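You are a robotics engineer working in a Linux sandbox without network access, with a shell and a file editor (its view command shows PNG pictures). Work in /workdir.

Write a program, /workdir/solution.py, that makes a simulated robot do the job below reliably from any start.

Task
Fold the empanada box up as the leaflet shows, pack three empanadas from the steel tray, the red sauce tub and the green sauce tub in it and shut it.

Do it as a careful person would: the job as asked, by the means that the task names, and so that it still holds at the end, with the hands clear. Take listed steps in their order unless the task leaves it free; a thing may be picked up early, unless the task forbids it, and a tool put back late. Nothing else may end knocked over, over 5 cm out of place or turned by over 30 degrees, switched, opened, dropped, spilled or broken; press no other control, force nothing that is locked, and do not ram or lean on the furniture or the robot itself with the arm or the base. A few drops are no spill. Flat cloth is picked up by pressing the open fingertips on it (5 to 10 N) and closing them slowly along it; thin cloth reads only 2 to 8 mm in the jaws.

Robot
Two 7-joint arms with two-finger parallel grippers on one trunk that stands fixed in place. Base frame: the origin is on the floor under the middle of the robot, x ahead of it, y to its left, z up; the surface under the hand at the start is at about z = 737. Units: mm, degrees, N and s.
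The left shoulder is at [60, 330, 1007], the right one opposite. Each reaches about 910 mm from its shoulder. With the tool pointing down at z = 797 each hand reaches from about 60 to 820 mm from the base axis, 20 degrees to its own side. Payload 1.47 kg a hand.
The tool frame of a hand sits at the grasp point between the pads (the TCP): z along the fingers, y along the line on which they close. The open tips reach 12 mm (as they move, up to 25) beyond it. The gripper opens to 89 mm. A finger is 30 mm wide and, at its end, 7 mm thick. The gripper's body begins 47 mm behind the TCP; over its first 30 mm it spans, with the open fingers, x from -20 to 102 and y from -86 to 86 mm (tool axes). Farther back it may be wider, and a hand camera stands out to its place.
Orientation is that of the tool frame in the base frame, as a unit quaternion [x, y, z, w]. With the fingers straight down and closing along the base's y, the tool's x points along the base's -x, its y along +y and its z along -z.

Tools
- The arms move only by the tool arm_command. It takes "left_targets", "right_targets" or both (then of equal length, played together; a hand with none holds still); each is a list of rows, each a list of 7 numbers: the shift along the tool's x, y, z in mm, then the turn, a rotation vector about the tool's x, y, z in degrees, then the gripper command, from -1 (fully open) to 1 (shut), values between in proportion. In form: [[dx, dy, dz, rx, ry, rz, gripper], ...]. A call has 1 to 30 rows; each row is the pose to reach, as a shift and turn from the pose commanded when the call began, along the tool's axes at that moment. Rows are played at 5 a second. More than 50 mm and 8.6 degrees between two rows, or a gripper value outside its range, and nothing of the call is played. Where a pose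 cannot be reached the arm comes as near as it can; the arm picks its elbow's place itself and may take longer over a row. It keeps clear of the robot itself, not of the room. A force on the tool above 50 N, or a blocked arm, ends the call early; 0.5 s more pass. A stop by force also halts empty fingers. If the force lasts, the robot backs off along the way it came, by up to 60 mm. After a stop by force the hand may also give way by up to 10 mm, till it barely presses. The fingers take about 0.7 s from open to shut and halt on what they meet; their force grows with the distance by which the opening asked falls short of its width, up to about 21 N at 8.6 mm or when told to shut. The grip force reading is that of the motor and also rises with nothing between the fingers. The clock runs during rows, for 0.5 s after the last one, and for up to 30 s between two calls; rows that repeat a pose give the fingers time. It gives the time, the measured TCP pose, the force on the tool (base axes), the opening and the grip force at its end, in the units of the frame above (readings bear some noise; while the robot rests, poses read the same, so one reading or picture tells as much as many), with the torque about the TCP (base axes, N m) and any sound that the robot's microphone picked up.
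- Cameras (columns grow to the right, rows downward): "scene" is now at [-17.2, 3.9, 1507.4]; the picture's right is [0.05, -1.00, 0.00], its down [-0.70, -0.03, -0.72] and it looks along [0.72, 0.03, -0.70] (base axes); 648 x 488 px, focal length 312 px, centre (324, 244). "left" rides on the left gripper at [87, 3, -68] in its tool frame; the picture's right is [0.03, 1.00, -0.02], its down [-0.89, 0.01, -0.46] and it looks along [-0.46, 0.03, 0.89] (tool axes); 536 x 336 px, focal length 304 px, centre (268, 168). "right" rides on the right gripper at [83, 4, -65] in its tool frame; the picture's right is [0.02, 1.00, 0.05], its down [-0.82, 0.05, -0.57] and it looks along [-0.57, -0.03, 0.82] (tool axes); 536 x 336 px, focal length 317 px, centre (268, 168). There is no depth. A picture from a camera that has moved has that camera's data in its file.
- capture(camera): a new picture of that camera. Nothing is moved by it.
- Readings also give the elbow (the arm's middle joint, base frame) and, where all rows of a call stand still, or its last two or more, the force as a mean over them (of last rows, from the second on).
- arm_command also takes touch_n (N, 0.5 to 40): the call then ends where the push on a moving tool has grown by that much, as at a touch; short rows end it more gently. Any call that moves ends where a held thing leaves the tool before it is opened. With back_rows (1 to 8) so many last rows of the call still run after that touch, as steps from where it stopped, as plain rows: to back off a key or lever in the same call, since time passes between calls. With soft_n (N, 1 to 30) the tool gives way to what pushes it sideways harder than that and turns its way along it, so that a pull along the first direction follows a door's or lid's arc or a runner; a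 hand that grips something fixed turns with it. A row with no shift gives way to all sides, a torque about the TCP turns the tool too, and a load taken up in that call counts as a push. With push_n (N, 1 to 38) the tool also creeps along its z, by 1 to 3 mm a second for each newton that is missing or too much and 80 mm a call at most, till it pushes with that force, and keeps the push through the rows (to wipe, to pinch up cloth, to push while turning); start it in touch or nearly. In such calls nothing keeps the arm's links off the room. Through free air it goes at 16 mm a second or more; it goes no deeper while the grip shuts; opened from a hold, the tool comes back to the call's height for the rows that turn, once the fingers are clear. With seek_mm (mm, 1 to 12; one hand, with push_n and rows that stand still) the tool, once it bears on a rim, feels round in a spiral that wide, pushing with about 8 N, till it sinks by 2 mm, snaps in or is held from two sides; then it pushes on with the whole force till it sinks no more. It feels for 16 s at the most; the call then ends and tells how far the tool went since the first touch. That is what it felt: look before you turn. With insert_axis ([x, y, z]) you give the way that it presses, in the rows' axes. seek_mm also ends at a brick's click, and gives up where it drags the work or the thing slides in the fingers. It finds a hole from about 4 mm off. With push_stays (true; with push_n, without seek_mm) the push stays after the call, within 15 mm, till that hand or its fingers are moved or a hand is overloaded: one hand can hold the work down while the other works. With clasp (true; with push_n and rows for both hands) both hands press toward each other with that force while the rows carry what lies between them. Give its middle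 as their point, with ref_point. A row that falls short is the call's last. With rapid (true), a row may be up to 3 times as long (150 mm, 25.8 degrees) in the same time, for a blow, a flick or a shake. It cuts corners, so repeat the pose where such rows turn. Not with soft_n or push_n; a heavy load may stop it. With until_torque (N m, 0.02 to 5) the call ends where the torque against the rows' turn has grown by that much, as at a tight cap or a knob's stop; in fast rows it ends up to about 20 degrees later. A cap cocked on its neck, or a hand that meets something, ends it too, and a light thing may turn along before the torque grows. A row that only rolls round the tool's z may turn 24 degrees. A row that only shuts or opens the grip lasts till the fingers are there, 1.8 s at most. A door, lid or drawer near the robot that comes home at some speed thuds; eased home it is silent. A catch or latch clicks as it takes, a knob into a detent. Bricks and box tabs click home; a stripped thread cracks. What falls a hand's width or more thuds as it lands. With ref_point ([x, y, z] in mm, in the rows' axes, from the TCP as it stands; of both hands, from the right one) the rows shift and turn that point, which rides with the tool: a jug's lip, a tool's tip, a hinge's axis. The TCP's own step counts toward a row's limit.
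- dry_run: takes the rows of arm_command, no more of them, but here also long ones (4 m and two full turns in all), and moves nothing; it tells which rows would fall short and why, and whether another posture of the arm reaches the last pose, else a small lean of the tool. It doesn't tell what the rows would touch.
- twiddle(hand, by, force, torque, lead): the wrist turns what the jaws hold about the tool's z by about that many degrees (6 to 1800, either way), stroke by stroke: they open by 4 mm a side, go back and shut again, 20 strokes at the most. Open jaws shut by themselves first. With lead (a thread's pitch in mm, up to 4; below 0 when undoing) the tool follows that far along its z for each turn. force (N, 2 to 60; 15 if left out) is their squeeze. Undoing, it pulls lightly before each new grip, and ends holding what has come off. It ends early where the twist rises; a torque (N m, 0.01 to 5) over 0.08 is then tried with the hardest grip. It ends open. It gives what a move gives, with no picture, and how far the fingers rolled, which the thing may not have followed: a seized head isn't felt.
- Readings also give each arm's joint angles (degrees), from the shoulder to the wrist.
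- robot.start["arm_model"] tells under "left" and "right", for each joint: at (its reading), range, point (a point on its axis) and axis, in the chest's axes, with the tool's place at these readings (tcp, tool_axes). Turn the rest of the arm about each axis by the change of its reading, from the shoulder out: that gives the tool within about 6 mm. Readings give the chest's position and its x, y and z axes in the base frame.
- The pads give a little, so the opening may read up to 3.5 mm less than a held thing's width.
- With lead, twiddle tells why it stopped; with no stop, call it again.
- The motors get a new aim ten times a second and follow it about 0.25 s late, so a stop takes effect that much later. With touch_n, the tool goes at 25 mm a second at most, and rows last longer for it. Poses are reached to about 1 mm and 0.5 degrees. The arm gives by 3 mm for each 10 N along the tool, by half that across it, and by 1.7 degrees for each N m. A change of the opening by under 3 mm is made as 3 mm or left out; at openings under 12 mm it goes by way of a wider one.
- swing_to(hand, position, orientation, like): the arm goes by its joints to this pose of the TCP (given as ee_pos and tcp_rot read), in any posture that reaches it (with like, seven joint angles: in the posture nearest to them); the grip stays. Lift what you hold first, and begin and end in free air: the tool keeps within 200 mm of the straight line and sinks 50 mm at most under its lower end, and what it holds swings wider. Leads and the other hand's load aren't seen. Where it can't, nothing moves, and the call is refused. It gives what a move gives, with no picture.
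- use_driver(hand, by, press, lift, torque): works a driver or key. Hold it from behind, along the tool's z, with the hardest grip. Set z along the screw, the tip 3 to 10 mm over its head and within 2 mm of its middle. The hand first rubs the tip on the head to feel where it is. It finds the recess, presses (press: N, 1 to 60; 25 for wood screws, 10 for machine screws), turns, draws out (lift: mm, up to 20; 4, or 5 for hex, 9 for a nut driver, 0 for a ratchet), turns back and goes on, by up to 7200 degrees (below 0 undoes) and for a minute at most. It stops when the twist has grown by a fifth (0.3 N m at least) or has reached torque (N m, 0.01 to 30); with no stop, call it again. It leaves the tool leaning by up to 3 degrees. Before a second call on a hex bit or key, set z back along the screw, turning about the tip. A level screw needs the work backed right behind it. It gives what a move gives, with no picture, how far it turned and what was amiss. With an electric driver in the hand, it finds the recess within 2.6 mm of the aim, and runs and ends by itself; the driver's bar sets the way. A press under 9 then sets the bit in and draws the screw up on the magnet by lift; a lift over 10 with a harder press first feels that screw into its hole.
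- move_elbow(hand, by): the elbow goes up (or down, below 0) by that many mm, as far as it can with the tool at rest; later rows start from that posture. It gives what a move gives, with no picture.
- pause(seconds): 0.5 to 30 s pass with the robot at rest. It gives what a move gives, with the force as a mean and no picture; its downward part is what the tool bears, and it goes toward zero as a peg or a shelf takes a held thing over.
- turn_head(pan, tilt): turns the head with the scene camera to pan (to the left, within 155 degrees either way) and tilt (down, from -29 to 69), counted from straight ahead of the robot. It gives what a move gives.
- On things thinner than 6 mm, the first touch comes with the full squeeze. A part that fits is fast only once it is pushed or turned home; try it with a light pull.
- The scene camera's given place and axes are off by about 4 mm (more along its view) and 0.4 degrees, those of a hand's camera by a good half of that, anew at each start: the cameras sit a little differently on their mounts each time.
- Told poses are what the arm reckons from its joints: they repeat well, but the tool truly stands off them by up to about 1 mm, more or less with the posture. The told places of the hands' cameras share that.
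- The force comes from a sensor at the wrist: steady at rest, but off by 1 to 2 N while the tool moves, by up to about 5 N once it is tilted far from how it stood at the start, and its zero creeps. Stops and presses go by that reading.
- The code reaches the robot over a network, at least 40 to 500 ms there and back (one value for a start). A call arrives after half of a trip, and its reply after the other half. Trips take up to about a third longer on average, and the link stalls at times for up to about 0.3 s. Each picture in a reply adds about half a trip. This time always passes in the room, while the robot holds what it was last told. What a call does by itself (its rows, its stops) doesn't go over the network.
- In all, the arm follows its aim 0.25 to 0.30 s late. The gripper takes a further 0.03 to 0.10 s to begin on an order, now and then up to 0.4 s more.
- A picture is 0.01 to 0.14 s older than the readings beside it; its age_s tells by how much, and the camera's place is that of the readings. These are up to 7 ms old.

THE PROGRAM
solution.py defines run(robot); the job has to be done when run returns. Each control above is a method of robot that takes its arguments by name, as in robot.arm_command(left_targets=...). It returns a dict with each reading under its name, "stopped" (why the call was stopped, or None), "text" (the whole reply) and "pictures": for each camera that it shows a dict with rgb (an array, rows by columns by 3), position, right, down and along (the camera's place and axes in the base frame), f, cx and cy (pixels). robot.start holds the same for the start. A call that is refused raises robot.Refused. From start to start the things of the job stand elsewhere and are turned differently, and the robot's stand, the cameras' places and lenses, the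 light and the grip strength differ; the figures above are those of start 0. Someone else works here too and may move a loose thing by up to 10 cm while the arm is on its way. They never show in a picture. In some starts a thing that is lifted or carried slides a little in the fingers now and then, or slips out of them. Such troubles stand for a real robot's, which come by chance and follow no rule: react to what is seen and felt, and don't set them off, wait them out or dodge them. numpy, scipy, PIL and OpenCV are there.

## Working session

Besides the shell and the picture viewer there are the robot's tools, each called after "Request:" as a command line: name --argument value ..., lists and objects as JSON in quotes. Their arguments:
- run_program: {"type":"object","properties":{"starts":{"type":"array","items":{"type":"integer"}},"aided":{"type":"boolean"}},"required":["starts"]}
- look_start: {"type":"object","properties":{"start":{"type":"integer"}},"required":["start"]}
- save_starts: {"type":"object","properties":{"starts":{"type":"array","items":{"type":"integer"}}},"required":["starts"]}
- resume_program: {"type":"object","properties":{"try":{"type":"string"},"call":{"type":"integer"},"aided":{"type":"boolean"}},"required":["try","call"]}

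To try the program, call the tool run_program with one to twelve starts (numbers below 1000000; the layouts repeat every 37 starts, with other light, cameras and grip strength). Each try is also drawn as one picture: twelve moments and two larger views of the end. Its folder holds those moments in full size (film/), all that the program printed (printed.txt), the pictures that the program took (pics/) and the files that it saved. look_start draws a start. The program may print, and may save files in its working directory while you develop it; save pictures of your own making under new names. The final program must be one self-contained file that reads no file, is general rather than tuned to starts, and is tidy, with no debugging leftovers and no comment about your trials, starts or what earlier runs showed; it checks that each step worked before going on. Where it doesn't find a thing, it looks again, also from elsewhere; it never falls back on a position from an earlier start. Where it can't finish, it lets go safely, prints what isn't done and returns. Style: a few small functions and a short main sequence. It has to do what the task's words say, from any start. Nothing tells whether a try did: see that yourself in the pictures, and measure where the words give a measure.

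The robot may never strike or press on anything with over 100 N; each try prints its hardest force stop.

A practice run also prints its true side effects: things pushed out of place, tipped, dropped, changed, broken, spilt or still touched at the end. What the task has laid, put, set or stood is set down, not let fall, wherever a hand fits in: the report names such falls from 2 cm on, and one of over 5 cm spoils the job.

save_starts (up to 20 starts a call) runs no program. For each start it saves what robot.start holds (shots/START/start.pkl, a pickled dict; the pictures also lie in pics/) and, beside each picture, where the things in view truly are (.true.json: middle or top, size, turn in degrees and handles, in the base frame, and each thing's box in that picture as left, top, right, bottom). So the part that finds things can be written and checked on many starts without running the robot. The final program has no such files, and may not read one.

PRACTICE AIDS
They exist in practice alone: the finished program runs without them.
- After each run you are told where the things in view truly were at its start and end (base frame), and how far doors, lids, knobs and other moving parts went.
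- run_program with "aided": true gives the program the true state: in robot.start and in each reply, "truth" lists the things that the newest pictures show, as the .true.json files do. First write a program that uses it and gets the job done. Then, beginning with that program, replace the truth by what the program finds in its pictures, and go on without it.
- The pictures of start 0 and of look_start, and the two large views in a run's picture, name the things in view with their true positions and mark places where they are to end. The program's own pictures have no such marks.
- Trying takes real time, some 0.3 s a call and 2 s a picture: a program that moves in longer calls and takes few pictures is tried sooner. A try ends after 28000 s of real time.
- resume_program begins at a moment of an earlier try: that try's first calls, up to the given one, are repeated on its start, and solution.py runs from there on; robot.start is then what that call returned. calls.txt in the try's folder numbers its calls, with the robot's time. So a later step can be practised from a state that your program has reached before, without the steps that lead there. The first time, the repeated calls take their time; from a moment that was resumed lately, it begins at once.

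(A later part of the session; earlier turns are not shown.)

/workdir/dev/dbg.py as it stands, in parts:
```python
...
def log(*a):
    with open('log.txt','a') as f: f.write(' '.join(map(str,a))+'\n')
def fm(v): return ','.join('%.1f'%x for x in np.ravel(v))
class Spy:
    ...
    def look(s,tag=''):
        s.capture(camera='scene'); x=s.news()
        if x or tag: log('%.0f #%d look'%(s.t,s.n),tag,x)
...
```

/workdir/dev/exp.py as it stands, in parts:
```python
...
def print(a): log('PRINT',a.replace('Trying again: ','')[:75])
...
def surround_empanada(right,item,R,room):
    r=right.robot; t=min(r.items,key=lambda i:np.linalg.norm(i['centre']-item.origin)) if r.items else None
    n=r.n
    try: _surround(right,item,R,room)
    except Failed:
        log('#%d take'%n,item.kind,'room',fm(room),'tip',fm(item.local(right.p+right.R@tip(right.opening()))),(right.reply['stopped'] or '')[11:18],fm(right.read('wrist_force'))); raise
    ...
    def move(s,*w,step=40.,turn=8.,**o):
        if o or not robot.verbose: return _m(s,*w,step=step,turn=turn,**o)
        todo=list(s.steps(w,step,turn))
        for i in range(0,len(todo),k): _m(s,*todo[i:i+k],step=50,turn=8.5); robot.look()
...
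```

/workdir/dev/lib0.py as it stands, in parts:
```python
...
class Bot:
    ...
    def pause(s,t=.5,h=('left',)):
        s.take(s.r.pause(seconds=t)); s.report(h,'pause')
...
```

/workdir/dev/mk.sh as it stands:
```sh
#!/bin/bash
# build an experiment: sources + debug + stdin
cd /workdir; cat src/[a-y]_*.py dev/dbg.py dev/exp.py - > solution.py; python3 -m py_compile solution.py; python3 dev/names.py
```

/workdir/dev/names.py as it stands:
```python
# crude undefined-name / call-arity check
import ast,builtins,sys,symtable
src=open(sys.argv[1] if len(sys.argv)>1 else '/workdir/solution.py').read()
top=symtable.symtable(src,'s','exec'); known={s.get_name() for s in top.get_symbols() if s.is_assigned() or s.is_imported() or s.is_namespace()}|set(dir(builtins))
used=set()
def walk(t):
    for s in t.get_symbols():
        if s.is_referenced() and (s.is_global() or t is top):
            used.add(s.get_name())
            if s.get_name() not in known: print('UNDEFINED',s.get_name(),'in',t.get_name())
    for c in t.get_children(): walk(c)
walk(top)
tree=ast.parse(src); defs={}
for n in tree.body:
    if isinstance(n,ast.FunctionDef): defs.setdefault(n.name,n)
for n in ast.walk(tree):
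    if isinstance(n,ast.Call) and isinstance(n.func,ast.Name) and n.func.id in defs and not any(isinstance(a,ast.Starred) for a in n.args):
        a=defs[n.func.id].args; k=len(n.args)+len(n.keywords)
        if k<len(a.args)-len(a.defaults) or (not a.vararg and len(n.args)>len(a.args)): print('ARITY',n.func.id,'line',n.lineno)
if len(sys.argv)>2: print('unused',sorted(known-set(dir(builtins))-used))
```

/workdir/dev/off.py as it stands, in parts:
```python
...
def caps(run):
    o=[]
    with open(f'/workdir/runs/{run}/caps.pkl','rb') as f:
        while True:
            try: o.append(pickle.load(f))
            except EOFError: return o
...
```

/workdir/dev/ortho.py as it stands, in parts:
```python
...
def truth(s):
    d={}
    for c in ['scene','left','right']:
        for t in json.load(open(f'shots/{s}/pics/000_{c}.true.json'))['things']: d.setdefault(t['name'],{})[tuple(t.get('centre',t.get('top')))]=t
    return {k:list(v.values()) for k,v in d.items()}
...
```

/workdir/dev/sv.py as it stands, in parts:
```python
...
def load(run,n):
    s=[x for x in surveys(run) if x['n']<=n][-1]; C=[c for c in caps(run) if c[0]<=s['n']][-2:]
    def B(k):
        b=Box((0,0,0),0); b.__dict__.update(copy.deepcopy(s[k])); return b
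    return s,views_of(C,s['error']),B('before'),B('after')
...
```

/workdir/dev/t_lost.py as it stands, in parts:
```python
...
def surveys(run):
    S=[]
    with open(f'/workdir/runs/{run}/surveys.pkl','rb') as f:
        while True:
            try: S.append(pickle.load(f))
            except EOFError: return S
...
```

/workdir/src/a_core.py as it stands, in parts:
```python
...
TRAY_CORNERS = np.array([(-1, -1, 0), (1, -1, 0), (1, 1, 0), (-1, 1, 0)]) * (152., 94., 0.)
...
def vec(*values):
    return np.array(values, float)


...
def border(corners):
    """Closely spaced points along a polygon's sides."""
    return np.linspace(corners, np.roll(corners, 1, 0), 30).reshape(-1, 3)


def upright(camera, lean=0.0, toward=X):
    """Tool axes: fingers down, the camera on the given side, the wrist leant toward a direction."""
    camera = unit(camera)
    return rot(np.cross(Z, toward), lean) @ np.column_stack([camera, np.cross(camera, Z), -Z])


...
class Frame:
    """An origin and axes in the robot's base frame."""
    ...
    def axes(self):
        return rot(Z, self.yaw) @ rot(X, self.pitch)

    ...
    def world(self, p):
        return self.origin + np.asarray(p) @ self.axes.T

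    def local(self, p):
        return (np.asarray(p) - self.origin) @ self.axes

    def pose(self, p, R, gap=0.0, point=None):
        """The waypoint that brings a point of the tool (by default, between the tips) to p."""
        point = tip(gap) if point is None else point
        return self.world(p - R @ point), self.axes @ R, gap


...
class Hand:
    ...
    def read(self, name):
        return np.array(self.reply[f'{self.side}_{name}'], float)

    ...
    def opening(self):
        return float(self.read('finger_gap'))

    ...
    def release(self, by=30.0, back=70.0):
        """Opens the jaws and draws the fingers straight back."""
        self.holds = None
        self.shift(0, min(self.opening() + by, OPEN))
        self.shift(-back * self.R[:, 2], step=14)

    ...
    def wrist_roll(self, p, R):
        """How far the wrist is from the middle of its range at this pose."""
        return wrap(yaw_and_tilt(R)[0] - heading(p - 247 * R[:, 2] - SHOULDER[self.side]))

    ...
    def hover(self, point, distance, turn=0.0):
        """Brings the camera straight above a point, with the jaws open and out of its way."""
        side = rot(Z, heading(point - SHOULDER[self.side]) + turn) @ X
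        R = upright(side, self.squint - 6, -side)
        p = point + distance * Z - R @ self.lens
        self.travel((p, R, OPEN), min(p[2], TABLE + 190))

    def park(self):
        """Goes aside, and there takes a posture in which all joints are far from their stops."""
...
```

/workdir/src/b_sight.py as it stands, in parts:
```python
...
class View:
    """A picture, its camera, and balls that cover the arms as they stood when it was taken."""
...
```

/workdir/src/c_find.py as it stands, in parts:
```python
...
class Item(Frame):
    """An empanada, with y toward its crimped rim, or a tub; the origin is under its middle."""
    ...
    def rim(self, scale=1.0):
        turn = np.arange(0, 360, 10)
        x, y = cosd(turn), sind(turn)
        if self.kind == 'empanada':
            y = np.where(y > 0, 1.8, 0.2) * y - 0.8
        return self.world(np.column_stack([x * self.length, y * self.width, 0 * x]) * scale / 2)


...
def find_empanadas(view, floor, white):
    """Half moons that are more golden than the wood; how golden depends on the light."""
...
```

```bash
cd /workdir && cat > dev/denttest.py <<'E'
def sqA(hand,gap):
    hand.shift(0, gap + 4.5)
    hand.move((hand.p, hand.R, gap), (hand.p, hand.R, gap))
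def sqD(hand,gap):
    hand.move((hand.p, hand.R, gap), (hand.p, hand.R, gap))
def sqE(hand,gap):
    hand.shift(0, gap + 7.5)
    hand.move((hand.p, hand.R, gap), (hand.p, hand.R, gap))
SQ=(('A',sqA),('D',sqD),('E',sqE))
def main(robot,rig):
    h=rig.right; h.park(); robot.look(); rng=np.random.default_rng(1)
    L=[0]; note=robot.note
    def count(*a): L[0]+=1
    robot.note=count
    homes=[vec(*t['centre']) for t in robot.items if t['name']=='empanada']
    shift=int(homes[0][0])%3
    homes.sort(key=lambda p:-np.linalg.norm(p-np.mean(homes or [p],0)),) if 0 else None
    mid=np.mean(homes,0); homes=sorted(homes,key=lambda p:-np.linalg.norm(p-mid))
    for i,home in enumerate(homes):
      name,sq=SQ[(i+shift)%3]
      for again in range(3):
       try:
        o=[]; ev=[]
        h.hover(home,260); robot.capture(camera='right')
        its=[Item('empanada' if t['name']=='empanada' else 'red tub',vec(*t['centre'][:2],t['foot_top_z'][0]),t['yaw'],t['size'][0]+4*(t['name']=='empanada'),t['size'][1]+.3) for t in robot.items]
        f=min(its,key=lambda u:np.linalg.norm(u.origin-home))
        x,y,_=f.local(np.vstack([u.rim(1 if u.kind=='empanada' else 1.27) for u in its if u is not f])).T
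        room=[max((way * y)[(abs(x) < 19) & (way * y > 0)].min(initial=80) - f.width / 2, 0) for way in (-1, 1)]
        R=min((upright(X),upright(-X)),key=lambda R:abs(h.wrist_roll(*f.pose(0,R)[:2])))
        surround_empanada(h,f,R,room); p0,R0=h.p,h.R; w=f.width
        for k in range(120):
            h.move((p0+f.axes@vec(rng.uniform(-3,3),rng.uniform(-1,1),rng.uniform(-.5,1)),R0,w+8))
            L[0]=0; sq(h,w-rng.uniform(4.5,5.5))
            if L[0]: ev.append(k)
            h.reply=robot.pause(seconds=.5)
            o.append((h.opening()+.33*h.read('grip_force')-f.width,h.read('grip_force'),h.read('wrist_force')[2]))
            w=f.width+1.5+np.median([x[0] for x in o[-3:]])
            h.shift(0,w+8)
        o=np.array(o)
        log(name,'L',ev,'w',fm(o[:,0].reshape(-1,8).mean(1)),'F mean %.1f max %.1f Fz max %.1f'%(o[:,1].mean(),o[:,1].max(),o[:,2].max()))
        h.release(0,50); break
       except Failed as e: log(name,e); h.release(0,50)
    robot.pinches=[]
    h.park()
E
dev/mk.sh < dev/denttest.py
```

```text
(no output)
```

Request:
run_program --starts '[76,97,77,13]' --aided true

```text
start 76: the program ran to its end; ended at 1863 s after 1732 calls; force stops 0; side effects: none; picture: runs/100_start76/film.png
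truly, at the start (base frame, mm): empanada box middle [558.0, 212.0, 731.0], turned 21.0 degrees; empanada middle [563.0, -126.0, 748.0], turned 109.0 degrees; empanada box inside top [558.0, 213.0, 732.0], turned 21.0 degrees; empanada middle [628.0, -108.0, 748.0], turned -67.0 degrees; empanada middle [507.0, -171.0, 748.0], turned 137.0 degrees; sauce tub middle [457.0, -228.0, 750.0], turned -146.0 degrees; sauce tub middle [433.0, -132.0, 750.0], turned 95.0 degrees; steel tray middle [535.0, -134.0, 737.0], turned -67.0 degrees; empanada box left side middle [441.0, 167.0, 731.0], turned to 0.0 degrees (shut 90.0, open 0.0); empanada box left back ear middle [397.0, 282.0, 731.0], turned to 0.0 degrees (shut 90.0, open 0.0); empanada box left front ear middle [485.0, 54.0, 731.0], turned to -0.0 degrees (shut 90.0, open 0.0); empanada box back wall middle [513.0, 329.0, 731.0], turned to -0.0 degrees (shut 90.0, open 0.0); empanada box front wall middle [604.0, 95.0, 731.0], turned to -0.0 degrees (shut 90.0, open 0.0); empanada box inner wall middle [626.0, 36.0, 731.0], turned to -0.0 degrees (shut 90.0, open 0.0); empanada box left lid wing middle [359.0, 405.0, 731.0], turned to 0.0 degrees (shut 90.0, open 0.0); empanada box wall top middle [615.0, 65.0, 731.0], turned to -0.0 degrees (shut 90.0, open 0.0)
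truly, at the end (base frame, mm): empanada box middle [558.0, 212.0, 731.0], turned 21.0 degrees; empanada middle [552.0, -143.0, 748.0], turned 104.0 degrees; empanada box inside top [558.0, 213.0, 732.0], turned 21.0 degrees; empanada middle [638.0, -112.0, 748.0], turned -72.0 degrees; empanada middle [494.0, -183.0, 748.0], turned 132.0 degrees; sauce tub middle [448.0, -231.0, 750.0], turned -148.0 degrees; sauce tub middle [418.0, -138.0, 750.0], turned 95.0 degrees; empanada box left side middle [441.0, 167.0, 731.0], turned to 0.0 degrees (shut 90.0, open 0.0); empanada box left back ear middle [397.0, 282.0, 731.0], turned to 0.0 degrees (shut 90.0, open 0.0); empanada box left front ear middle [485.0, 54.0, 731.0], turned to -0.0 degrees (shut 90.0, open 0.0); empanada box back wall middle [513.0, 329.0, 731.0], turned to -0.0 degrees (shut 90.0, open 0.0); empanada box front wall middle [604.0, 95.0, 731.0], turned to -0.0 degrees (shut 90.0, open 0.0); empanada box left lid wing middle [359.0, 405.0, 731.0], turned to 0.0 degrees (shut 90.0, open 0.0); empanada box wall top middle [615.0, 65.0, 731.0], turned to -0.0 degrees (shut 90.0, open 0.0); empanada box inner wall middle [626.0, 36.0, 731.0], turned to -0.0 degrees (shut 90.0, open 0.0); empanada box lid middle [469.0, 443.0, 731.0], turned to 0.0 degrees (shut 90.0, open 0.0)
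truly, parts that move: empanada box left side turns from 90 (shut) to 0 (open) degrees: 0 at the start, 0 to 0 on the way, 0 at the end; empanada box left back ear turns from 90 (shut) to 0 (open) degrees: 0 at the start, 0 to 0 on the way, 0 at the end; empanada box left front ear turns from 90 (shut) to 0 (open) degrees: -0 at the start, -0 to -0 on the way, -0 at the end; empanada box back wall turns from 90 (shut) to 0 (open) degrees: -0 at the start, -0 to -0 on the way, -0 at the end; empanada box front wall turns from 90 (shut) to 0 (open) degrees: -0 at the start, -0 to -0 on the way, -0 at the end; empanada box inner wall turns from 90 (shut) to 0 (open) degrees: -0 at the start, -0 to -0 on the way, -0 at the end; empanada box left lid wing turns from 90 (shut) to 0 (open) degrees: 0 at the start, 0 to 0 on the way, 0 at the end; empanada box wall top turns from 90 (shut) to 0 (open) degrees: -0 at the start, -0 to -0 on the way, -0 at the end

start 97: the program ran to its end; ended at 1849 s after 1741 calls; force stops 0; side effects: none; picture: runs/100_start97/film.png
truly, at the start (base frame, mm): empanada box middle [528.0, 209.0, 739.0], turned -33.0 degrees; empanada middle [509.0, -93.0, 756.0], turned 83.0 degrees; empanada box inside top [529.0, 210.0, 740.0], turned -33.0 degrees; empanada middle [438.0, -124.0, 756.0], turned -113.0 degrees; empanada middle [570.0, -132.0, 756.0], turned 82.0 degrees; sauce tub middle [389.0, -34.0, 756.0], turned -115.0 degrees; sauce tub middle [357.0, -127.0, 756.0], turned 52.0 degrees; steel tray middle [476.0, -109.0, 744.0], turned -101.0 degrees; empanada box left front ear middle [354.0, 176.0, 739.0], turned to -0.0 degrees (shut 90.0, open 0.0); empanada box front wall middle [459.0,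 104.0, 739.0], turned to -0.0 degrees (shut 90.0, open 0.0); empanada box left side middle [421.0, 280.0, 739.0], turned to 0.0 degrees (shut 90.0, open 0.0); empanada box wall top middle [442.0, 79.0, 739.0], turned to -0.0 degrees (shut 90.0, open 0.0); empanada box inner wall middle [426.0, 55.0, 739.0], turned to -0.0 degrees (shut 90.0, open 0.0); empanada box left back ear middle [491.0, 384.0, 739.0], turned to 0.0 degrees (shut 90.0, open 0.0); empanada box right front ear middle [566.0, 36.0, 739.0], turned to -0.0 degrees (shut 90.0, open 0.0); empanada box back wall middle [597.0, 315.0, 739.0], turned to -0.0 degrees (shut 90.0, open 0.0)
truly, at the end (base frame, mm): empanada box middle [528.0, 209.0, 739.0], turned -33.0 degrees; empanada middle [495.0, -99.0, 756.0], turned 78.0 degrees; empanada box inside top [529.0, 210.0, 740.0], turned -33.0 degrees; empanada middle [420.0, -111.0, 756.0], turned -119.0 degrees; empanada middle [578.0, -135.0, 756.0], turned 74.0 degrees; sauce tub middle [373.0, -33.0, 756.0], turned -114.0 degrees; sauce tub middle [353.0, -128.0, 756.0], turned 52.0 degrees; empanada box left front ear middle [354.0, 176.0, 739.0], turned to -0.0 degrees (shut 90.0, open 0.0); empanada box front wall middle [459.0, 104.0, 739.0], turned to -0.0 degrees (shut 90.0, open 0.0); empanada box left side middle [421.0, 280.0, 739.0], turned to 0.0 degrees (shut 90.0, open 0.0); empanada box wall top middle [442.0, 79.0, 739.0], turned to -0.0 degrees (shut 90.0, open 0.0); empanada box inner wall middle [426.0, 55.0, 739.0], turned to -0.0 degrees (shut 90.0, open 0.0); empanada box left back ear middle [491.0, 384.0, 739.0], turned to 0.0 degrees (shut 90.0, open 0.0); empanada box right front ear middle [566.0, 36.0, 739.0], turned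 to -0.0 degrees (shut 90.0, open 0.0); empanada box back wall middle [597.0, 315.0, 739.0], turned to -0.0 degrees (shut 90.0, open 0.0); empanada box right side middle [634.0, 139.0, 739.0], turned to 0.0 degrees (shut 90.0, open 0.0)
truly, parts that move: empanada box left front ear turns from 90 (shut) to 0 (open) degrees: -0 at the start, -0 to -0 on the way, -0 at the end; empanada box front wall turns from 90 (shut) to 0 (open) degrees: -0 at the start, -0 to -0 on the way, -0 at the end; empanada box left side turns from 90 (shut) to 0 (open) degrees: 0 at the start, 0 to 0 on the way, 0 at the end; empanada box wall top turns from 90 (shut) to 0 (open) degrees: -0 at the start, -0 to -0 on the way, -0 at the end; empanada box inner wall turns from 90 (shut) to 0 (open) degrees: -0 at the start, -0 to -0 on the way, -0 at the end; empanada box left back ear turns from 90 (shut) to 0 (open) degrees: 0 at the start, 0 to 0 on the way, 0 at the end; empanada box right front ear turns from 90 (shut) to 0 (open) degrees: -0 at the start, -0 to -0 on the way, -0 at the end; empanada box back wall turns from 90 (shut) to 0 (open) degrees: -0 at the start, -0 to -0 on the way, -0 at the end

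start 77: the program ran to its end; ended at 2046 s after 1759 calls; force stops 0; side effects: none; picture: runs/100_start77/film.png
truly, at the start (base frame, mm): empanada box middle [612.0, 233.0, 735.0], turned -7.0 degrees; empanada middle [523.0, -111.0, 753.0], turned -6.0 degrees; empanada box inside top [612.0, 235.0, 736.0], turned -7.0 degrees; empanada middle [506.0, -247.0, 753.0], turned 175.0 degrees; empanada middle [529.0, -177.0, 753.0], turned -175.0 degrees; sauce tub middle [587.0, -59.0, 753.0], turned -43.0 degrees; sauce tub middle [502.0, -42.0, 753.0], turned 96.0 degrees; steel tray middle [522.0, -155.0, 739.0], turned 172.0 degrees; empanada box left front ear middle [453.0, 125.0, 735.0], turned to -0.0 degrees (shut 90.0, open 0.0); empanada box left side middle [469.0, 252.0, 735.0], turned to 0.0 degrees (shut 90.0, open 0.0); empanada box front wall middle [596.0, 108.0, 735.0], turned to -0.0 degrees (shut 90.0, open 0.0); empanada box inner wall middle [588.0, 47.0, 735.0], turned to -0.0 degrees (shut 90.0, open 0.0); empanada box wall top middle [592.0, 77.0, 735.0], turned to -0.0 degrees (shut 90.0, open 0.0); empanada box left back ear middle [486.0, 376.0, 735.0], turned to 0.0 degrees (shut 90.0, open 0.0); empanada box back wall middle [628.0, 359.0, 735.0], turned to -0.0 degrees (shut 90.0, open 0.0)
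truly, at the end (base frame, mm): empanada box middle [612.0, 233.0, 735.0], turned -7.0 degrees; empanada middle [520.0, -92.0, 753.0], turned -10.0 degrees; empanada box inside top [612.0, 235.0, 736.0], turned -7.0 degrees; empanada middle [504.0, -252.0, 753.0], turned 168.0 degrees; empanada middle [549.0, -167.0, 753.0], turned -177.0 degrees; sauce tub middle [589.0, -48.0, 753.0], turned -40.0 degrees; sauce tub middle [498.0, -37.0, 753.0], turned 91.0 degrees; empanada box left front ear middle [453.0, 125.0, 735.0], turned to -0.0 degrees (shut 90.0, open 0.0); empanada box left side middle [469.0, 252.0, 735.0], turned to 0.0 degrees (shut 90.0, open 0.0); empanada box front wall middle [596.0, 108.0, 735.0], turned to -0.0 degrees (shut 90.0, open 0.0); empanada box wall top middle [592.0, 77.0, 735.0], turned to -0.0 degrees (shut 90.0, open 0.0); empanada box inner wall middle [588.0, 47.0, 735.0], turned to -0.0 degrees (shut 90.0, open 0.0); empanada box left back ear middle [486.0, 376.0, 735.0], turned to 0.0 degrees (shut 90.0, open 0.0); empanada box back wall middle [628.0, 359.0, 735.0], turned to -0.0 degrees (shut 90.0, open 0.0)
truly, parts that move: empanada box left front ear turns from 90 (shut) to 0 (open) degrees: -0 at the start, -0 to -0 on the way, -0 at the end; empanada box left side turns from 90 (shut) to 0 (open) degrees: 0 at the start, 0 to 0 on the way, 0 at the end; empanada box front wall turns from 90 (shut) to 0 (open) degrees: -0 at the start, -0 to -0 on the way, -0 at the end; empanada box inner wall turns from 90 (shut) to 0 (open) degrees: -0 at the start, -0 to -0 on the way, -0 at the end; empanada box wall top turns from 90 (shut) to 0 (open) degrees: -0 at the start, -0 to -0 on the way, -0 at the end; empanada box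 left back ear turns from 90 (shut) to 0 (open) degrees: 0 at the start, 0 to 0 on the way, 0 at the end; empanada box back wall turns from 90 (shut) to 0 (open) degrees: -0 at the start, -0 to -0 on the way, -0 at the end; empanada box right front ear turns from 90 (shut) to 0 (open) degrees: -0 at the start, -0 to -0 on the way, -0 at the end

start 13: the program ran to its end; ended at 2017 s after 1752 calls; force stops 0; side effects: eb empanada2 broken; picture: runs/100_start13/film.png
truly, at the start (base frame, mm): empanada box middle [588.0, 263.0, 733.0], turned 13.0 degrees; empanada middle [600.0, -169.0, 750.0], turned 43.0 degrees; empanada box inside top [588.0, 265.0, 734.0], turned 13.0 degrees; empanada middle [516.0, -65.0, 750.0], turned 44.0 degrees; empanada middle [567.0, -107.0, 750.0], turned 43.0 degrees; sauce tub middle [671.0, -198.0, 752.0], turned 99.0 degrees; sauce tub middle [607.0, -253.0, 752.0], turned 167.0 degrees; empanada box front wall middle [617.0, 141.0, 733.0], turned to -0.0 degrees (shut 90.0, open 0.0); empanada box left side middle [454.0, 231.0, 733.0], turned to 0.0 degrees (shut 90.0, open 0.0); empanada box wall top middle [623.0, 114.0, 733.0], turned to -0.0 degrees (shut 90.0, open 0.0); empanada box left front ear middle [484.0, 107.0, 733.0], turned to -0.0 degrees (shut 90.0, open 0.0); empanada box inner wall middle [630.0, 87.0, 733.0], turned to -0.0 degrees (shut 90.0, open 0.0); empanada box back wall middle [559.0, 386.0, 733.0], turned to -0.0 degrees (shut 90.0, open 0.0); empanada box right side middle [722.0, 295.0, 733.0], turned to 0.0 degrees (shut 90.0, open 0.0); empanada box right front ear middle [752.0, 170.0, 733.0], turned to -0.0 degrees (shut 90.0, open 0.0); empanada box left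 back ear middle [425.0, 353.0, 733.0], turned to 0.0 degrees (shut 90.0, open 0.0)
truly, at the end (base frame, mm): empanada box middle [588.0, 263.0, 733.0], turned 13.0 degrees; empanada middle [621.0, -188.0, 750.0], turned 39.0 degrees; empanada box inside top [588.0, 265.0, 734.0], turned 13.0 degrees; empanada middle [520.0, -50.0, 750.0], turned 38.0 degrees; empanada middle [579.0, -128.0, 750.0], turned 39.0 degrees; sauce tub middle [681.0, -199.0, 752.0], turned 106.0 degrees; sauce tub middle [620.0, -256.0, 752.0], turned 166.0 degrees; empanada box front wall middle [617.0, 141.0, 733.0], turned to -0.0 degrees (shut 90.0, open 0.0); empanada box left side middle [454.0, 231.0, 733.0], turned to 0.0 degrees (shut 90.0, open 0.0); empanada box wall top middle [623.0, 114.0, 733.0], turned to -0.0 degrees (shut 90.0, open 0.0); empanada box left front ear middle [484.0, 107.0, 733.0], turned to -0.0 degrees (shut 90.0, open 0.0); empanada box inner wall middle [630.0, 87.0, 733.0], turned to -0.0 degrees (shut 90.0, open 0.0); empanada box back wall middle [559.0, 386.0, 733.0], turned to -0.0 degrees (shut 90.0, open 0.0); empanada box right side middle [722.0, 295.0, 733.0], turned to 0.0 degrees (shut 90.0, open 0.0); empanada box right front ear middle [752.0, 170.0, 733.0], turned to -0.0 degrees (shut 90.0, open 0.0); empanada box left back ear middle [425.0, 353.0, 733.0], turned to 0.0 degrees (shut 90.0, open 0.0)
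truly, parts that move: empanada box front wall turns from 90 (shut) to 0 (open) degrees: -0 at the start, -0 to -0 on the way, -0 at the end; empanada box left side turns from 90 (shut) to 0 (open) degrees: 0 at the start, 0 to 0 on the way, 0 at the end; empanada box wall top turns from 90 (shut) to 0 (open) degrees: -0 at the start, -0 to -0 on the way, -0 at the end; empanada box left front ear turns from 90 (shut) to 0 (open) degrees: -0 at the start, -0 to -0 on the way, -0 at the end; empanada box inner wall turns from 90 (shut) to 0 (open) degrees: -0 at the start, -0 to -0 on the way, -0 at the end; empanada box back wall turns from 90 (shut) to 0 (open) degrees: -0 at the start, -0 to -0 on the way, -0 at the end; empanada box right side turns from 90 (shut) to 0 (open) degrees: 0 at the start, 0 to 0 on the way, 0 at the end; empanada box right front ear turns from 90 (shut) to 0 (open) degrees: -0 at the start, -0 to -0 on the way, -0 at the end
```

```bash
cd /workdir && head -20 runs/100*/log.txt | cut -c1-230
```

```text
==> runs/100_start13/log.txt <==
11 #4 look  box(588,263,733)y13 t0
A L [] w -1.2,-1.6,-1.8,-1.8,-1.8,-1.7,-1.8,-1.7,-1.8,-1.7,-1.7,-1.8,-1.7,-3.9,-4.6 F mean 5.2 max 7.5 Fz max 2.7
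#622 take empanada room 13.0,54.4 tip -0.6,3.0,8.7 row 2 ( -0.7,-0.3,0.4
D a finger did not get down beside the empanada
#633 take empanada room 17.2,54.4 tip 0.0,6.9,8.5 row 2 ( -0.9,-0.5,0.1
D the fingertips did not reach the tray
D L [] w 1.9,1.5,1.2,1.3,1.2,1.5,1.6,1.6,1.6,1.3,1.5,1.2,1.2,1.6,1.2 F mean 5.0 max 10.2 Fz max 5.8
E L [] w -1.0,-1.6,-1.7,-1.6,-1.6,-1.8,-1.6,-1.7,-1.6,-1.7,-1.6,-1.7,-1.7,-1.7,-1.6 F mean 4.9 max 7.3 Fz max 2.2
pinches

==> runs/100_start76/log.txt <==
12 #4 look  box(558,212,731)y21 t0
E L [] w -1.6,-2.0,-2.2,-2.2,-2.2,-2.2,-2.1,-2.2,-2.2,-2.2,-2.3,-2.2,-2.2,-2.2,-2.2 F mean 5.2 max 7.1 Fz max 4.3
A L [] w 0.7,1.2,1.1,1.1,1.2,1.2,1.2,0.9,1.1,1.2,1.2,1.2,1.2,1.3,1.2 F mean 4.4 max 8.2 Fz max 7.0
D L [] w -1.6,-2.2,-2.2,-2.1,-2.2,-2.2,-2.2,-2.2,-2.2,-2.1,-2.1,-2.3,-2.3,-2.2,-2.2 F mean 5.2 max 6.8 Fz max 5.1
pinches

==> runs/100_start77/log.txt <==
11 #4 look  box(612,233,735)y-7 t0
#7 take empanada room 18.0,53.4 tip -0.3,6.0,7.1 row 3 ( -0.5,1.0,0.0
D the fingertips did not reach the tray
#25 take empanada room 22.5,53.4 tip -0.1,6.4,6.7 row 3 ( -0.1,0.4,0.1
D the fingertips did not reach the tray
D L [] w 1.0,0.8,0.8,0.7,0.5,0.5,0.7,0.5,0.8,0.9,0.8,0.8,0.9,0.8,0.8 F mean 4.6 max 9.7 Fz max 5.9
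E L [] w -1.6,-2.2,-2.3,-2.3,-2.2,-2.1,-2.2,-2.3,-2.2,-2.3,-2.2,-2.3,-2.3,-2.3,-2.2 F mean 4.7 max 6.2 Fz max 2.5
A L [] w -1.8,-2.2,-2.2,-2.2,-2.2,-2.2,-2.2,-2.1,-2.2,-2.2,-2.2,-2.2,-2.2,-2.2,-2.2 F mean 5.1 max 6.4 Fz max 3.1
pinches

==> runs/100_start97/log.txt <==
12 #4 look  box(528,209,739)y-33 t0
E L [] w -1.8,-2.8,-2.8,-2.8,-2.8,-2.8,-2.8,-2.8,-2.9,-2.9,-2.9,-2.8,-2.9,-2.8,-2.8 F mean 4.8 max 6.2 Fz max 2.7
#618 take empanada room 54.4,13.6 tip -0.2,-10.3,8.4 row 2 ( -0.1,0.2,0.2
A the fingertips did not reach the tray
A L [] w 1.7,1.7,1.5,1.5,1.3,1.5,1.5,1.5,1.3,1.2,1.5,1.5,1.6,1.5,1.2 F mean 4.7 max 9.9 Fz max 4.3
D L [] w -1.3,-1.7,-1.7,-1.7,-1.8,-1.8,-1.7,-1.7,-1.8,-1.7,-1.7,-1.7,-1.8,-1.8,-1.8 F mean 4.8 max 6.1 Fz max 2.1
pinches
```

```bash
cd /workdir && grep -h "^pinches" runs/086*/log.txt | grep -o " [0-9]*N" | tr -d '\n'; echo; python3 - <<'E'
exec(open('/workdir/dev/off.py').read())
for s in (13,76,77,97):
  for n,tag,r in list(caps('100_start%d'%s))[1:2]:
    print(n,[(t['centre'],t['size'],t['yaw'],t['foot_top_z']) for t in r['truth'] if t['name']=='empanada'])
E
grep -n "class Item" -A75 src/c_find.py
```

```text
 4N 3N 3N 4N 5N 4N 5N 4N 9N 12N 4N 4N 3N 6N 6N 3N 3N 6N 8N 6N 5N 5N 4N 8N 8N 4N 4N 3N 3N 4N 5N 3N 4N 3N 9N 9N 3N 3N 4N 5N 3N 4N 5N 4N 7N 6N 3N 4N 4N 8N 9N 4N 3N 4N 5N 4N 5N 7N 4N 10N 11N
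7 [([600.0, -169.0, 750.0], [97.0, 51.0, 28.0], 43.0, [736.0, 764.0]), ([516.0, -65.0, 750.0], [97.0, 51.0, 28.0], 44.0, [736.0, 764.0]), ([567.0, -107.0, 750.0], [97.0, 51.0, 28.0], 43.0, [736.0, 764.0])]
7 [([563.0, -126.0, 748.0], [105.0, 55.0, 27.0], 109.0, [734.0, 762.0]), ([628.0, -108.0, 748.0], [105.0, 55.0, 27.0], -67.0, [734.0, 762.0]), ([507.0, -171.0, 748.0], [105.0, 55.0, 27.0], 137.0, [734.0, 762.0])]
7 [([523.0, -111.0, 753.0], [100.0, 53.0, 30.0], -6.0, [738.0, 768.0]), ([506.0, -247.0, 753.0], [100.0, 53.0, 30.0], 175.0, [738.0, 768.0]), ([529.0, -177.0, 753.0], [100.0, 53.0, 30.0], -175.0, [738.0, 768.0])]
7 [([509.0, -93.0, 756.0], [97.0, 51.0, 28.0], 83.0, [742.0, 770.0]), ([438.0, -124.0, 756.0], [97.0, 51.0, 28.0], -113.0, [742.0, 770.0]), ([570.0, -132.0, 756.0], [97.0, 51.0, 28.0], 82.0, [742.0, 770.0])]
103:class Item(Frame):
104-    """An empanada, with y toward its crimped rim, or a tub; the origin is under its middle."""
105-
106-    def __init__(self, kind, origin, yaw, length, width):
107-        super().__init__(origin, yaw)
108-        self.kind, self.length, self.width = kind, length, width
109-
110-    def rim(self, scale=1.0):
111-        turn = np.arange(0, 360, 10)
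112-        x, y = cosd(turn), sind(turn)
113-        if self.kind == 'empanada':
114-            y = np.where(y > 0, 1.8, 0.2) * y - 0.8
115-        return self.world(np.column_stack([x * self.length, y * self.width, 0 * x]) * scale / 2)
116-
117-
118-def is_among(item, others):
119-    return any(distance(item, other) < 25 for other in others)
120-
121-
122-def blobs(plan, mask, core):
123-    """Outlines of the mask's patches, parted where they touch; core is their least half width."""
124-    seeds = cv2.distanceTransform(mask.astype(np.uint8), cv2.DIST_L2, 5) * plan.step > core
125-    labels = cv2.distanceTransformWithLabels((~seeds).astype(np.uint8), cv2.DIST_L2, 5)[1]
126-    for label in np.unique(labels[seeds]):
127-        patch = (mask & (labels == label)).astype(np.uint8)
128-        yield max(cv2.findContours(patch, cv2.RETR_EXTERNAL, cv2.CHAIN_APPROX_NONE)[0], key=len)[:, 0]
129-
130-
131-def half_moons(plan, mask):
132-    for cells in blobs(plan, mask, 15):
133-        m = cv2.moments(cells)
134-        frame = Frame(plan.world((m['m10'] / m['m00'], m['m01'] / m['m00'])) - 8 * Z,
135-                      heading((m['mu20'] - m['mu02'], 2 * m['mu11'])) / 2)
136-        rim = frame.local(plan.world(cells) - 8 * Z)
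137-        (length, width, _), middle = np.ptp(rim, axis=0), (rim.min(0) + rim.max(0)) / 2
138-        flipped = rim[abs(rim[:, 0] - middle[0]) > 0.43 * length, 1].mean() > 0
139-        if 75 < length < 130 and 40 < width < 75 and m['m00'] > 0.65 * length * width:
140-            origin = frame.world(middle + (1.3 if flipped else -1.3) * Y)
141-            yield Item('empanada', origin, frame.yaw + 180 * flipped, length, width - 1.3)
142-
143-
144-def find_empanadas(view, floor, white):
145-    """Half moons that are more golden than the wood; how golden depends on the light."""
146-    plan, found = Map(view, floor + 8 * Z, 330, 1, white), []
147-    golden = (plan.yellow + plan.red) * (plan.red > 0) * (plan.red < 0.7)
148-    wood = np.percentile(golden[plan.valid], 75)
149-    for level in (0.42, 0.55, 0.32, 0.7, 0.22):
150-        found += [item for item in half_moons(plan, golden > level)
151-                  if not is_among(item, found) and np.median(golden[plan.cover([item.rim()]) > 0]) > wood + 0.18]
152-    return found
153-
154-
155-def find_tubs(view, floor, white):
156-    """Tubs show from above as a disc of colour in a white ring."""
157-    plan = Map(view, floor + TUB_HEIGHT * Z, 330, 1, white)
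158-    for kind, mask in (('red tub', plan.red > 0.5), ('green tub', (plan.red < -0.12) & (plan.yellow > 0.2))):
159-        for cells in blobs(plan, mask, 10):
160-            cell, radius = cv2.minEnclosingCircle(cells)
161-            ring = (cell + 1.22 * (cells - cell))[None]
162-            pale = (abs(pick(plan.red, ring)) < 0.2) & (pick(plan.light, ring) > 0.4)
163-            if radius < 22 and cv2.contourArea(cells) > 2.3 * radius ** 2 and pale.mean() > 0.7:
164-                size = (2 * radius + 1) / 0.68
165-                yield Item(kind, plan.world(cell) - TUB_HEIGHT * Z, 0, size, size)
166-
167-
168-# ---------------------------------------------------------------- looking
169-
170-def look_for_blank(rig):
171-    """The blank and the head camera's picture of it."""
172-    for hand in rig.hands:
173-        hand.park()
174-    for pan, tilt in ((14, 52), (30, 48), (-5, 56)):
175-        rig.ask('turn_head', pan=pan, tilt=tilt)
176-        view = rig.view('scene')
177-        box = find_blank(view)
178-        if box:
```

```bash
cd /workdir && cat dev/off.py | head -40; python3 - <<'E'
exec(open('/workdir/dev/off.py').read())
import glob,pickle
for d in sorted(glob.glob('/workdir/runs/086*')):
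    run=d.split('/')[-1]; S=[]
    with open(d+'/surveys.pkl','rb') as f:
        while True:
            try: S.append(pickle.load(f))
            except EOFError: break
    s=S[-1]; o=[]
    for n,tag,r in caps(run):
        for side in ('left','right'):
            if side in r['pictures'] and len(r['pictures'])==1:
                p=r['pictures'][side]; T=[t for t in r.get('truth',[]) if t['name']=='empanada']
                if not T: continue
                t=min(T,key=lambda t:np.linalg.norm(vec(*t['centre'][:2])-p['position'][:2]))
                if np.linalg.norm(vec(*t['centre'][:2])-p['position'][:2])<12 and p['position'][2]-t['centre'][2]<230:
                    v=View(p,side,s['error'][side],{'left':r,'right':r})
                    its=find_empanadas(v,vec(*t['centre'][:2],s['after']['origin'][2]+4),s['white'][side])
                    i=min(its,key=lambda i:np.linalg.norm(i.origin-t['centre']))
                    o.append('%.1f'%(i.width-t['size'][1]))
    print(run,*o,re.findall(r'\d+N',open(d+'/log.txt').read().split('pinches')[-1]))
E
```

```text
# offline helpers
import glob,pickle,sys,time
for f in sorted(glob.glob('/workdir/src/[a-y]_*.py')): exec(compile(open(f).read(),f,'exec'))
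np.set_printoptions(precision=1,suppress=True,linewidth=220)
def caps(run):
    o=[]
    with open(f'/workdir/runs/{run}/caps.pkl','rb') as f:
        while True:
            try: o.append(pickle.load(f))
            except EOFError: return o
def tru(r): return {t['name'].replace('empanada box','').strip() or 'box':t for t in r.get('truth') or []}
def montage(ims,cols,out='/workdir/pics/a.png',scale=1):
    h=max(i.shape[0] for i in ims); w=max(i.shape[1] for i in ims)
    ims=[np.pad(i if i.ndim==3 else np.dstack([i]*3),((0,h-i.shape[0]),(0,w-i.shape[1]),(0,0))) for i in ims]
    while len(ims)%cols: ims.append(ims[0]*0)
    m=np.vstack([np.hstack(ims[i:i+cols]) for i in range(0,len(ims),cols)])[...,::-1].astype('u1')
    cv2.imwrite(out,cv2.resize(m,None,fx=scale,fy=scale,interpolation=cv2.INTER_AREA))
def view_of(r,err):
    k=list(r['pictures'])[0]; p=r['pictures'][k]
    if 'left_ee_pos' not in r:
        r=dict(r)
        for h in SHOULDER:
            q,R=SHOULDER[h]*vec(1,1.8,1)+vec(260,0,110),upright(X)
            if h==k: side=unit(np.cross(Z,p['right'])*-1); side=unit(np.cross(Z,p['right'])); R=upright(side,20,-side); q=p['position']-R@vec(85,2,-67)
            r.update({h+'_ee_pos':q,h+'_tcp_rot':Rotation.from_matrix(R).as_quat(),h+'_finger_gap':89,h+'_elbow':SHOULDER[h]*vec(-1,1.31,1.25)})
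    return View(p,k,err[k],dict(left=r,right=r))
def views_of(C,err): return [view_of(r,err) for n,t,r in C]
def errs(): return {k:np.zeros(6) for k in('scene','left','right')}
def draw(box,v,z=2,crop=True):
    im=cv2.resize(v.rgb,None,fx=z,fy=z,interpolation=cv2.INTER_CUBIC).clip(0,255).astype('u1'); e=Edges(box,v); P=box.panels()
    at=v.project(e.points(P)); f,a,w=e.search(P,2); m=abs(((at-f)*a).sum(1))
    for p,s,ww,mm in zip(at,e.seen,w,m):
        if s: cv2.circle(im,tuple(int(x) for x in (p*z-.5)*16),int(16*1.3),(0,160,0) if ww>.4 and mm<1.5 else (255,0,0),-1,cv2.LINE_AA,4)
    if crop and v.name=='scene':
        c=(at.mean(0)*z).astype(int); x0=max(0,c[0]-int(134*z)); y0=max(0,c[1]-int(84*z)); im=im[y0:y0+int(168*z),x0:x0+int(268*z)]
    return im
086_start13 0.8 1.1 0.8 0.8 0.6 ['4N', '3N', '3N', '4N', '5N']
086_start14 -0.3 0.1 0.1 -0.2 -0.3 -0.2 ['4N', '5N', '4N', '9N', '12N']
086_start15 0.6 0.2 0.3 0.5 0.6 0.6 0.2 0.3 ['4N', '4N', '3N', '6N', '6N']
086_start17 0.1 0.6 0.1 ['3N', '3N', '6N', '8N', '6N']
086_start18 0.2 0.5 0.3 ['5N', '5N', '4N', '8N', '8N']
086_start19 0.7 4.0 0.3 0.9 ['4N', '4N', '3N', '3N', '4N', '5N']
086_start38 -0.2 0.3 0.2 0.2 -0.1 0.1 0.1 -0.0 -0.0 ['3N', '4N', '3N', '9N', '9N']
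086_start41 0.2 0.5 0.5 0.7 0.2 ['3N', '3N', '4N', '5N', '3N']
086_start43 0.4 0.4 3.6 1.7 0.8 0.8 ['4N', '5N', '4N', '7N', '6N']
086_start44 -0.1 0.5 0.6 2.1 0.5 0.2 0.7 0.5 ['3N', '4N', '4N', '8N', '9N']
086_start45 0.7 1.0 3.0 1.0 0.7 0.7 0.7 ['4N', '3N', '4N', '5N', '4N']
086_start46 -0.1 -0.3 -0.9 -0.9 -0.5 -0.9 1.6 ['5N', '7N', '4N', '10N', '11N']
```

```bash
cd /workdir && python3 - <<'E'
s=open('dev/denttest.py').read()
s=s.replace("SQ=(('A',sqA),('D',sqD),('E',sqE))","SQ=(('Alight',sqA),('Dlight',sqD),('Dstrong',sqD))")
s=s.replace("for u in its if u is not f])","for u in its if u is not f]+[border(tray.world(0.8*TRAY_CORNERS))])")
s=s.replace("    L=[0];","    tray=Frame(robot.truth['steel tray']['centre'],robot.truth['steel tray']['yaw'])\n    L=[0];",1)
s=s.replace("sq(h,w-rng.uniform(4.5,5.5))","sq(h,w-(5 if k<4 else 5+k/20 if name=='Dstrong' else 5-k/40))")
s=s.replace("w=f.width+1.5+np.median([x[0] for x in o[-3:]])","if k<4: w=f.width+1.5+np.median([x[0] for x in o[-3:]])")
s=s.replace("'F mean %.1f max %.1f Fz max %.1f'%(o[:,1].mean(),o[:,1].max(),o[:,2].max())","'\\n   F',fm(o[:,1].reshape(-1,8).mean(1))")
open('dev/denttest.py','w').write(s)
E
dev/mk.sh < dev/denttest.py
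```

```text
(no output)
```

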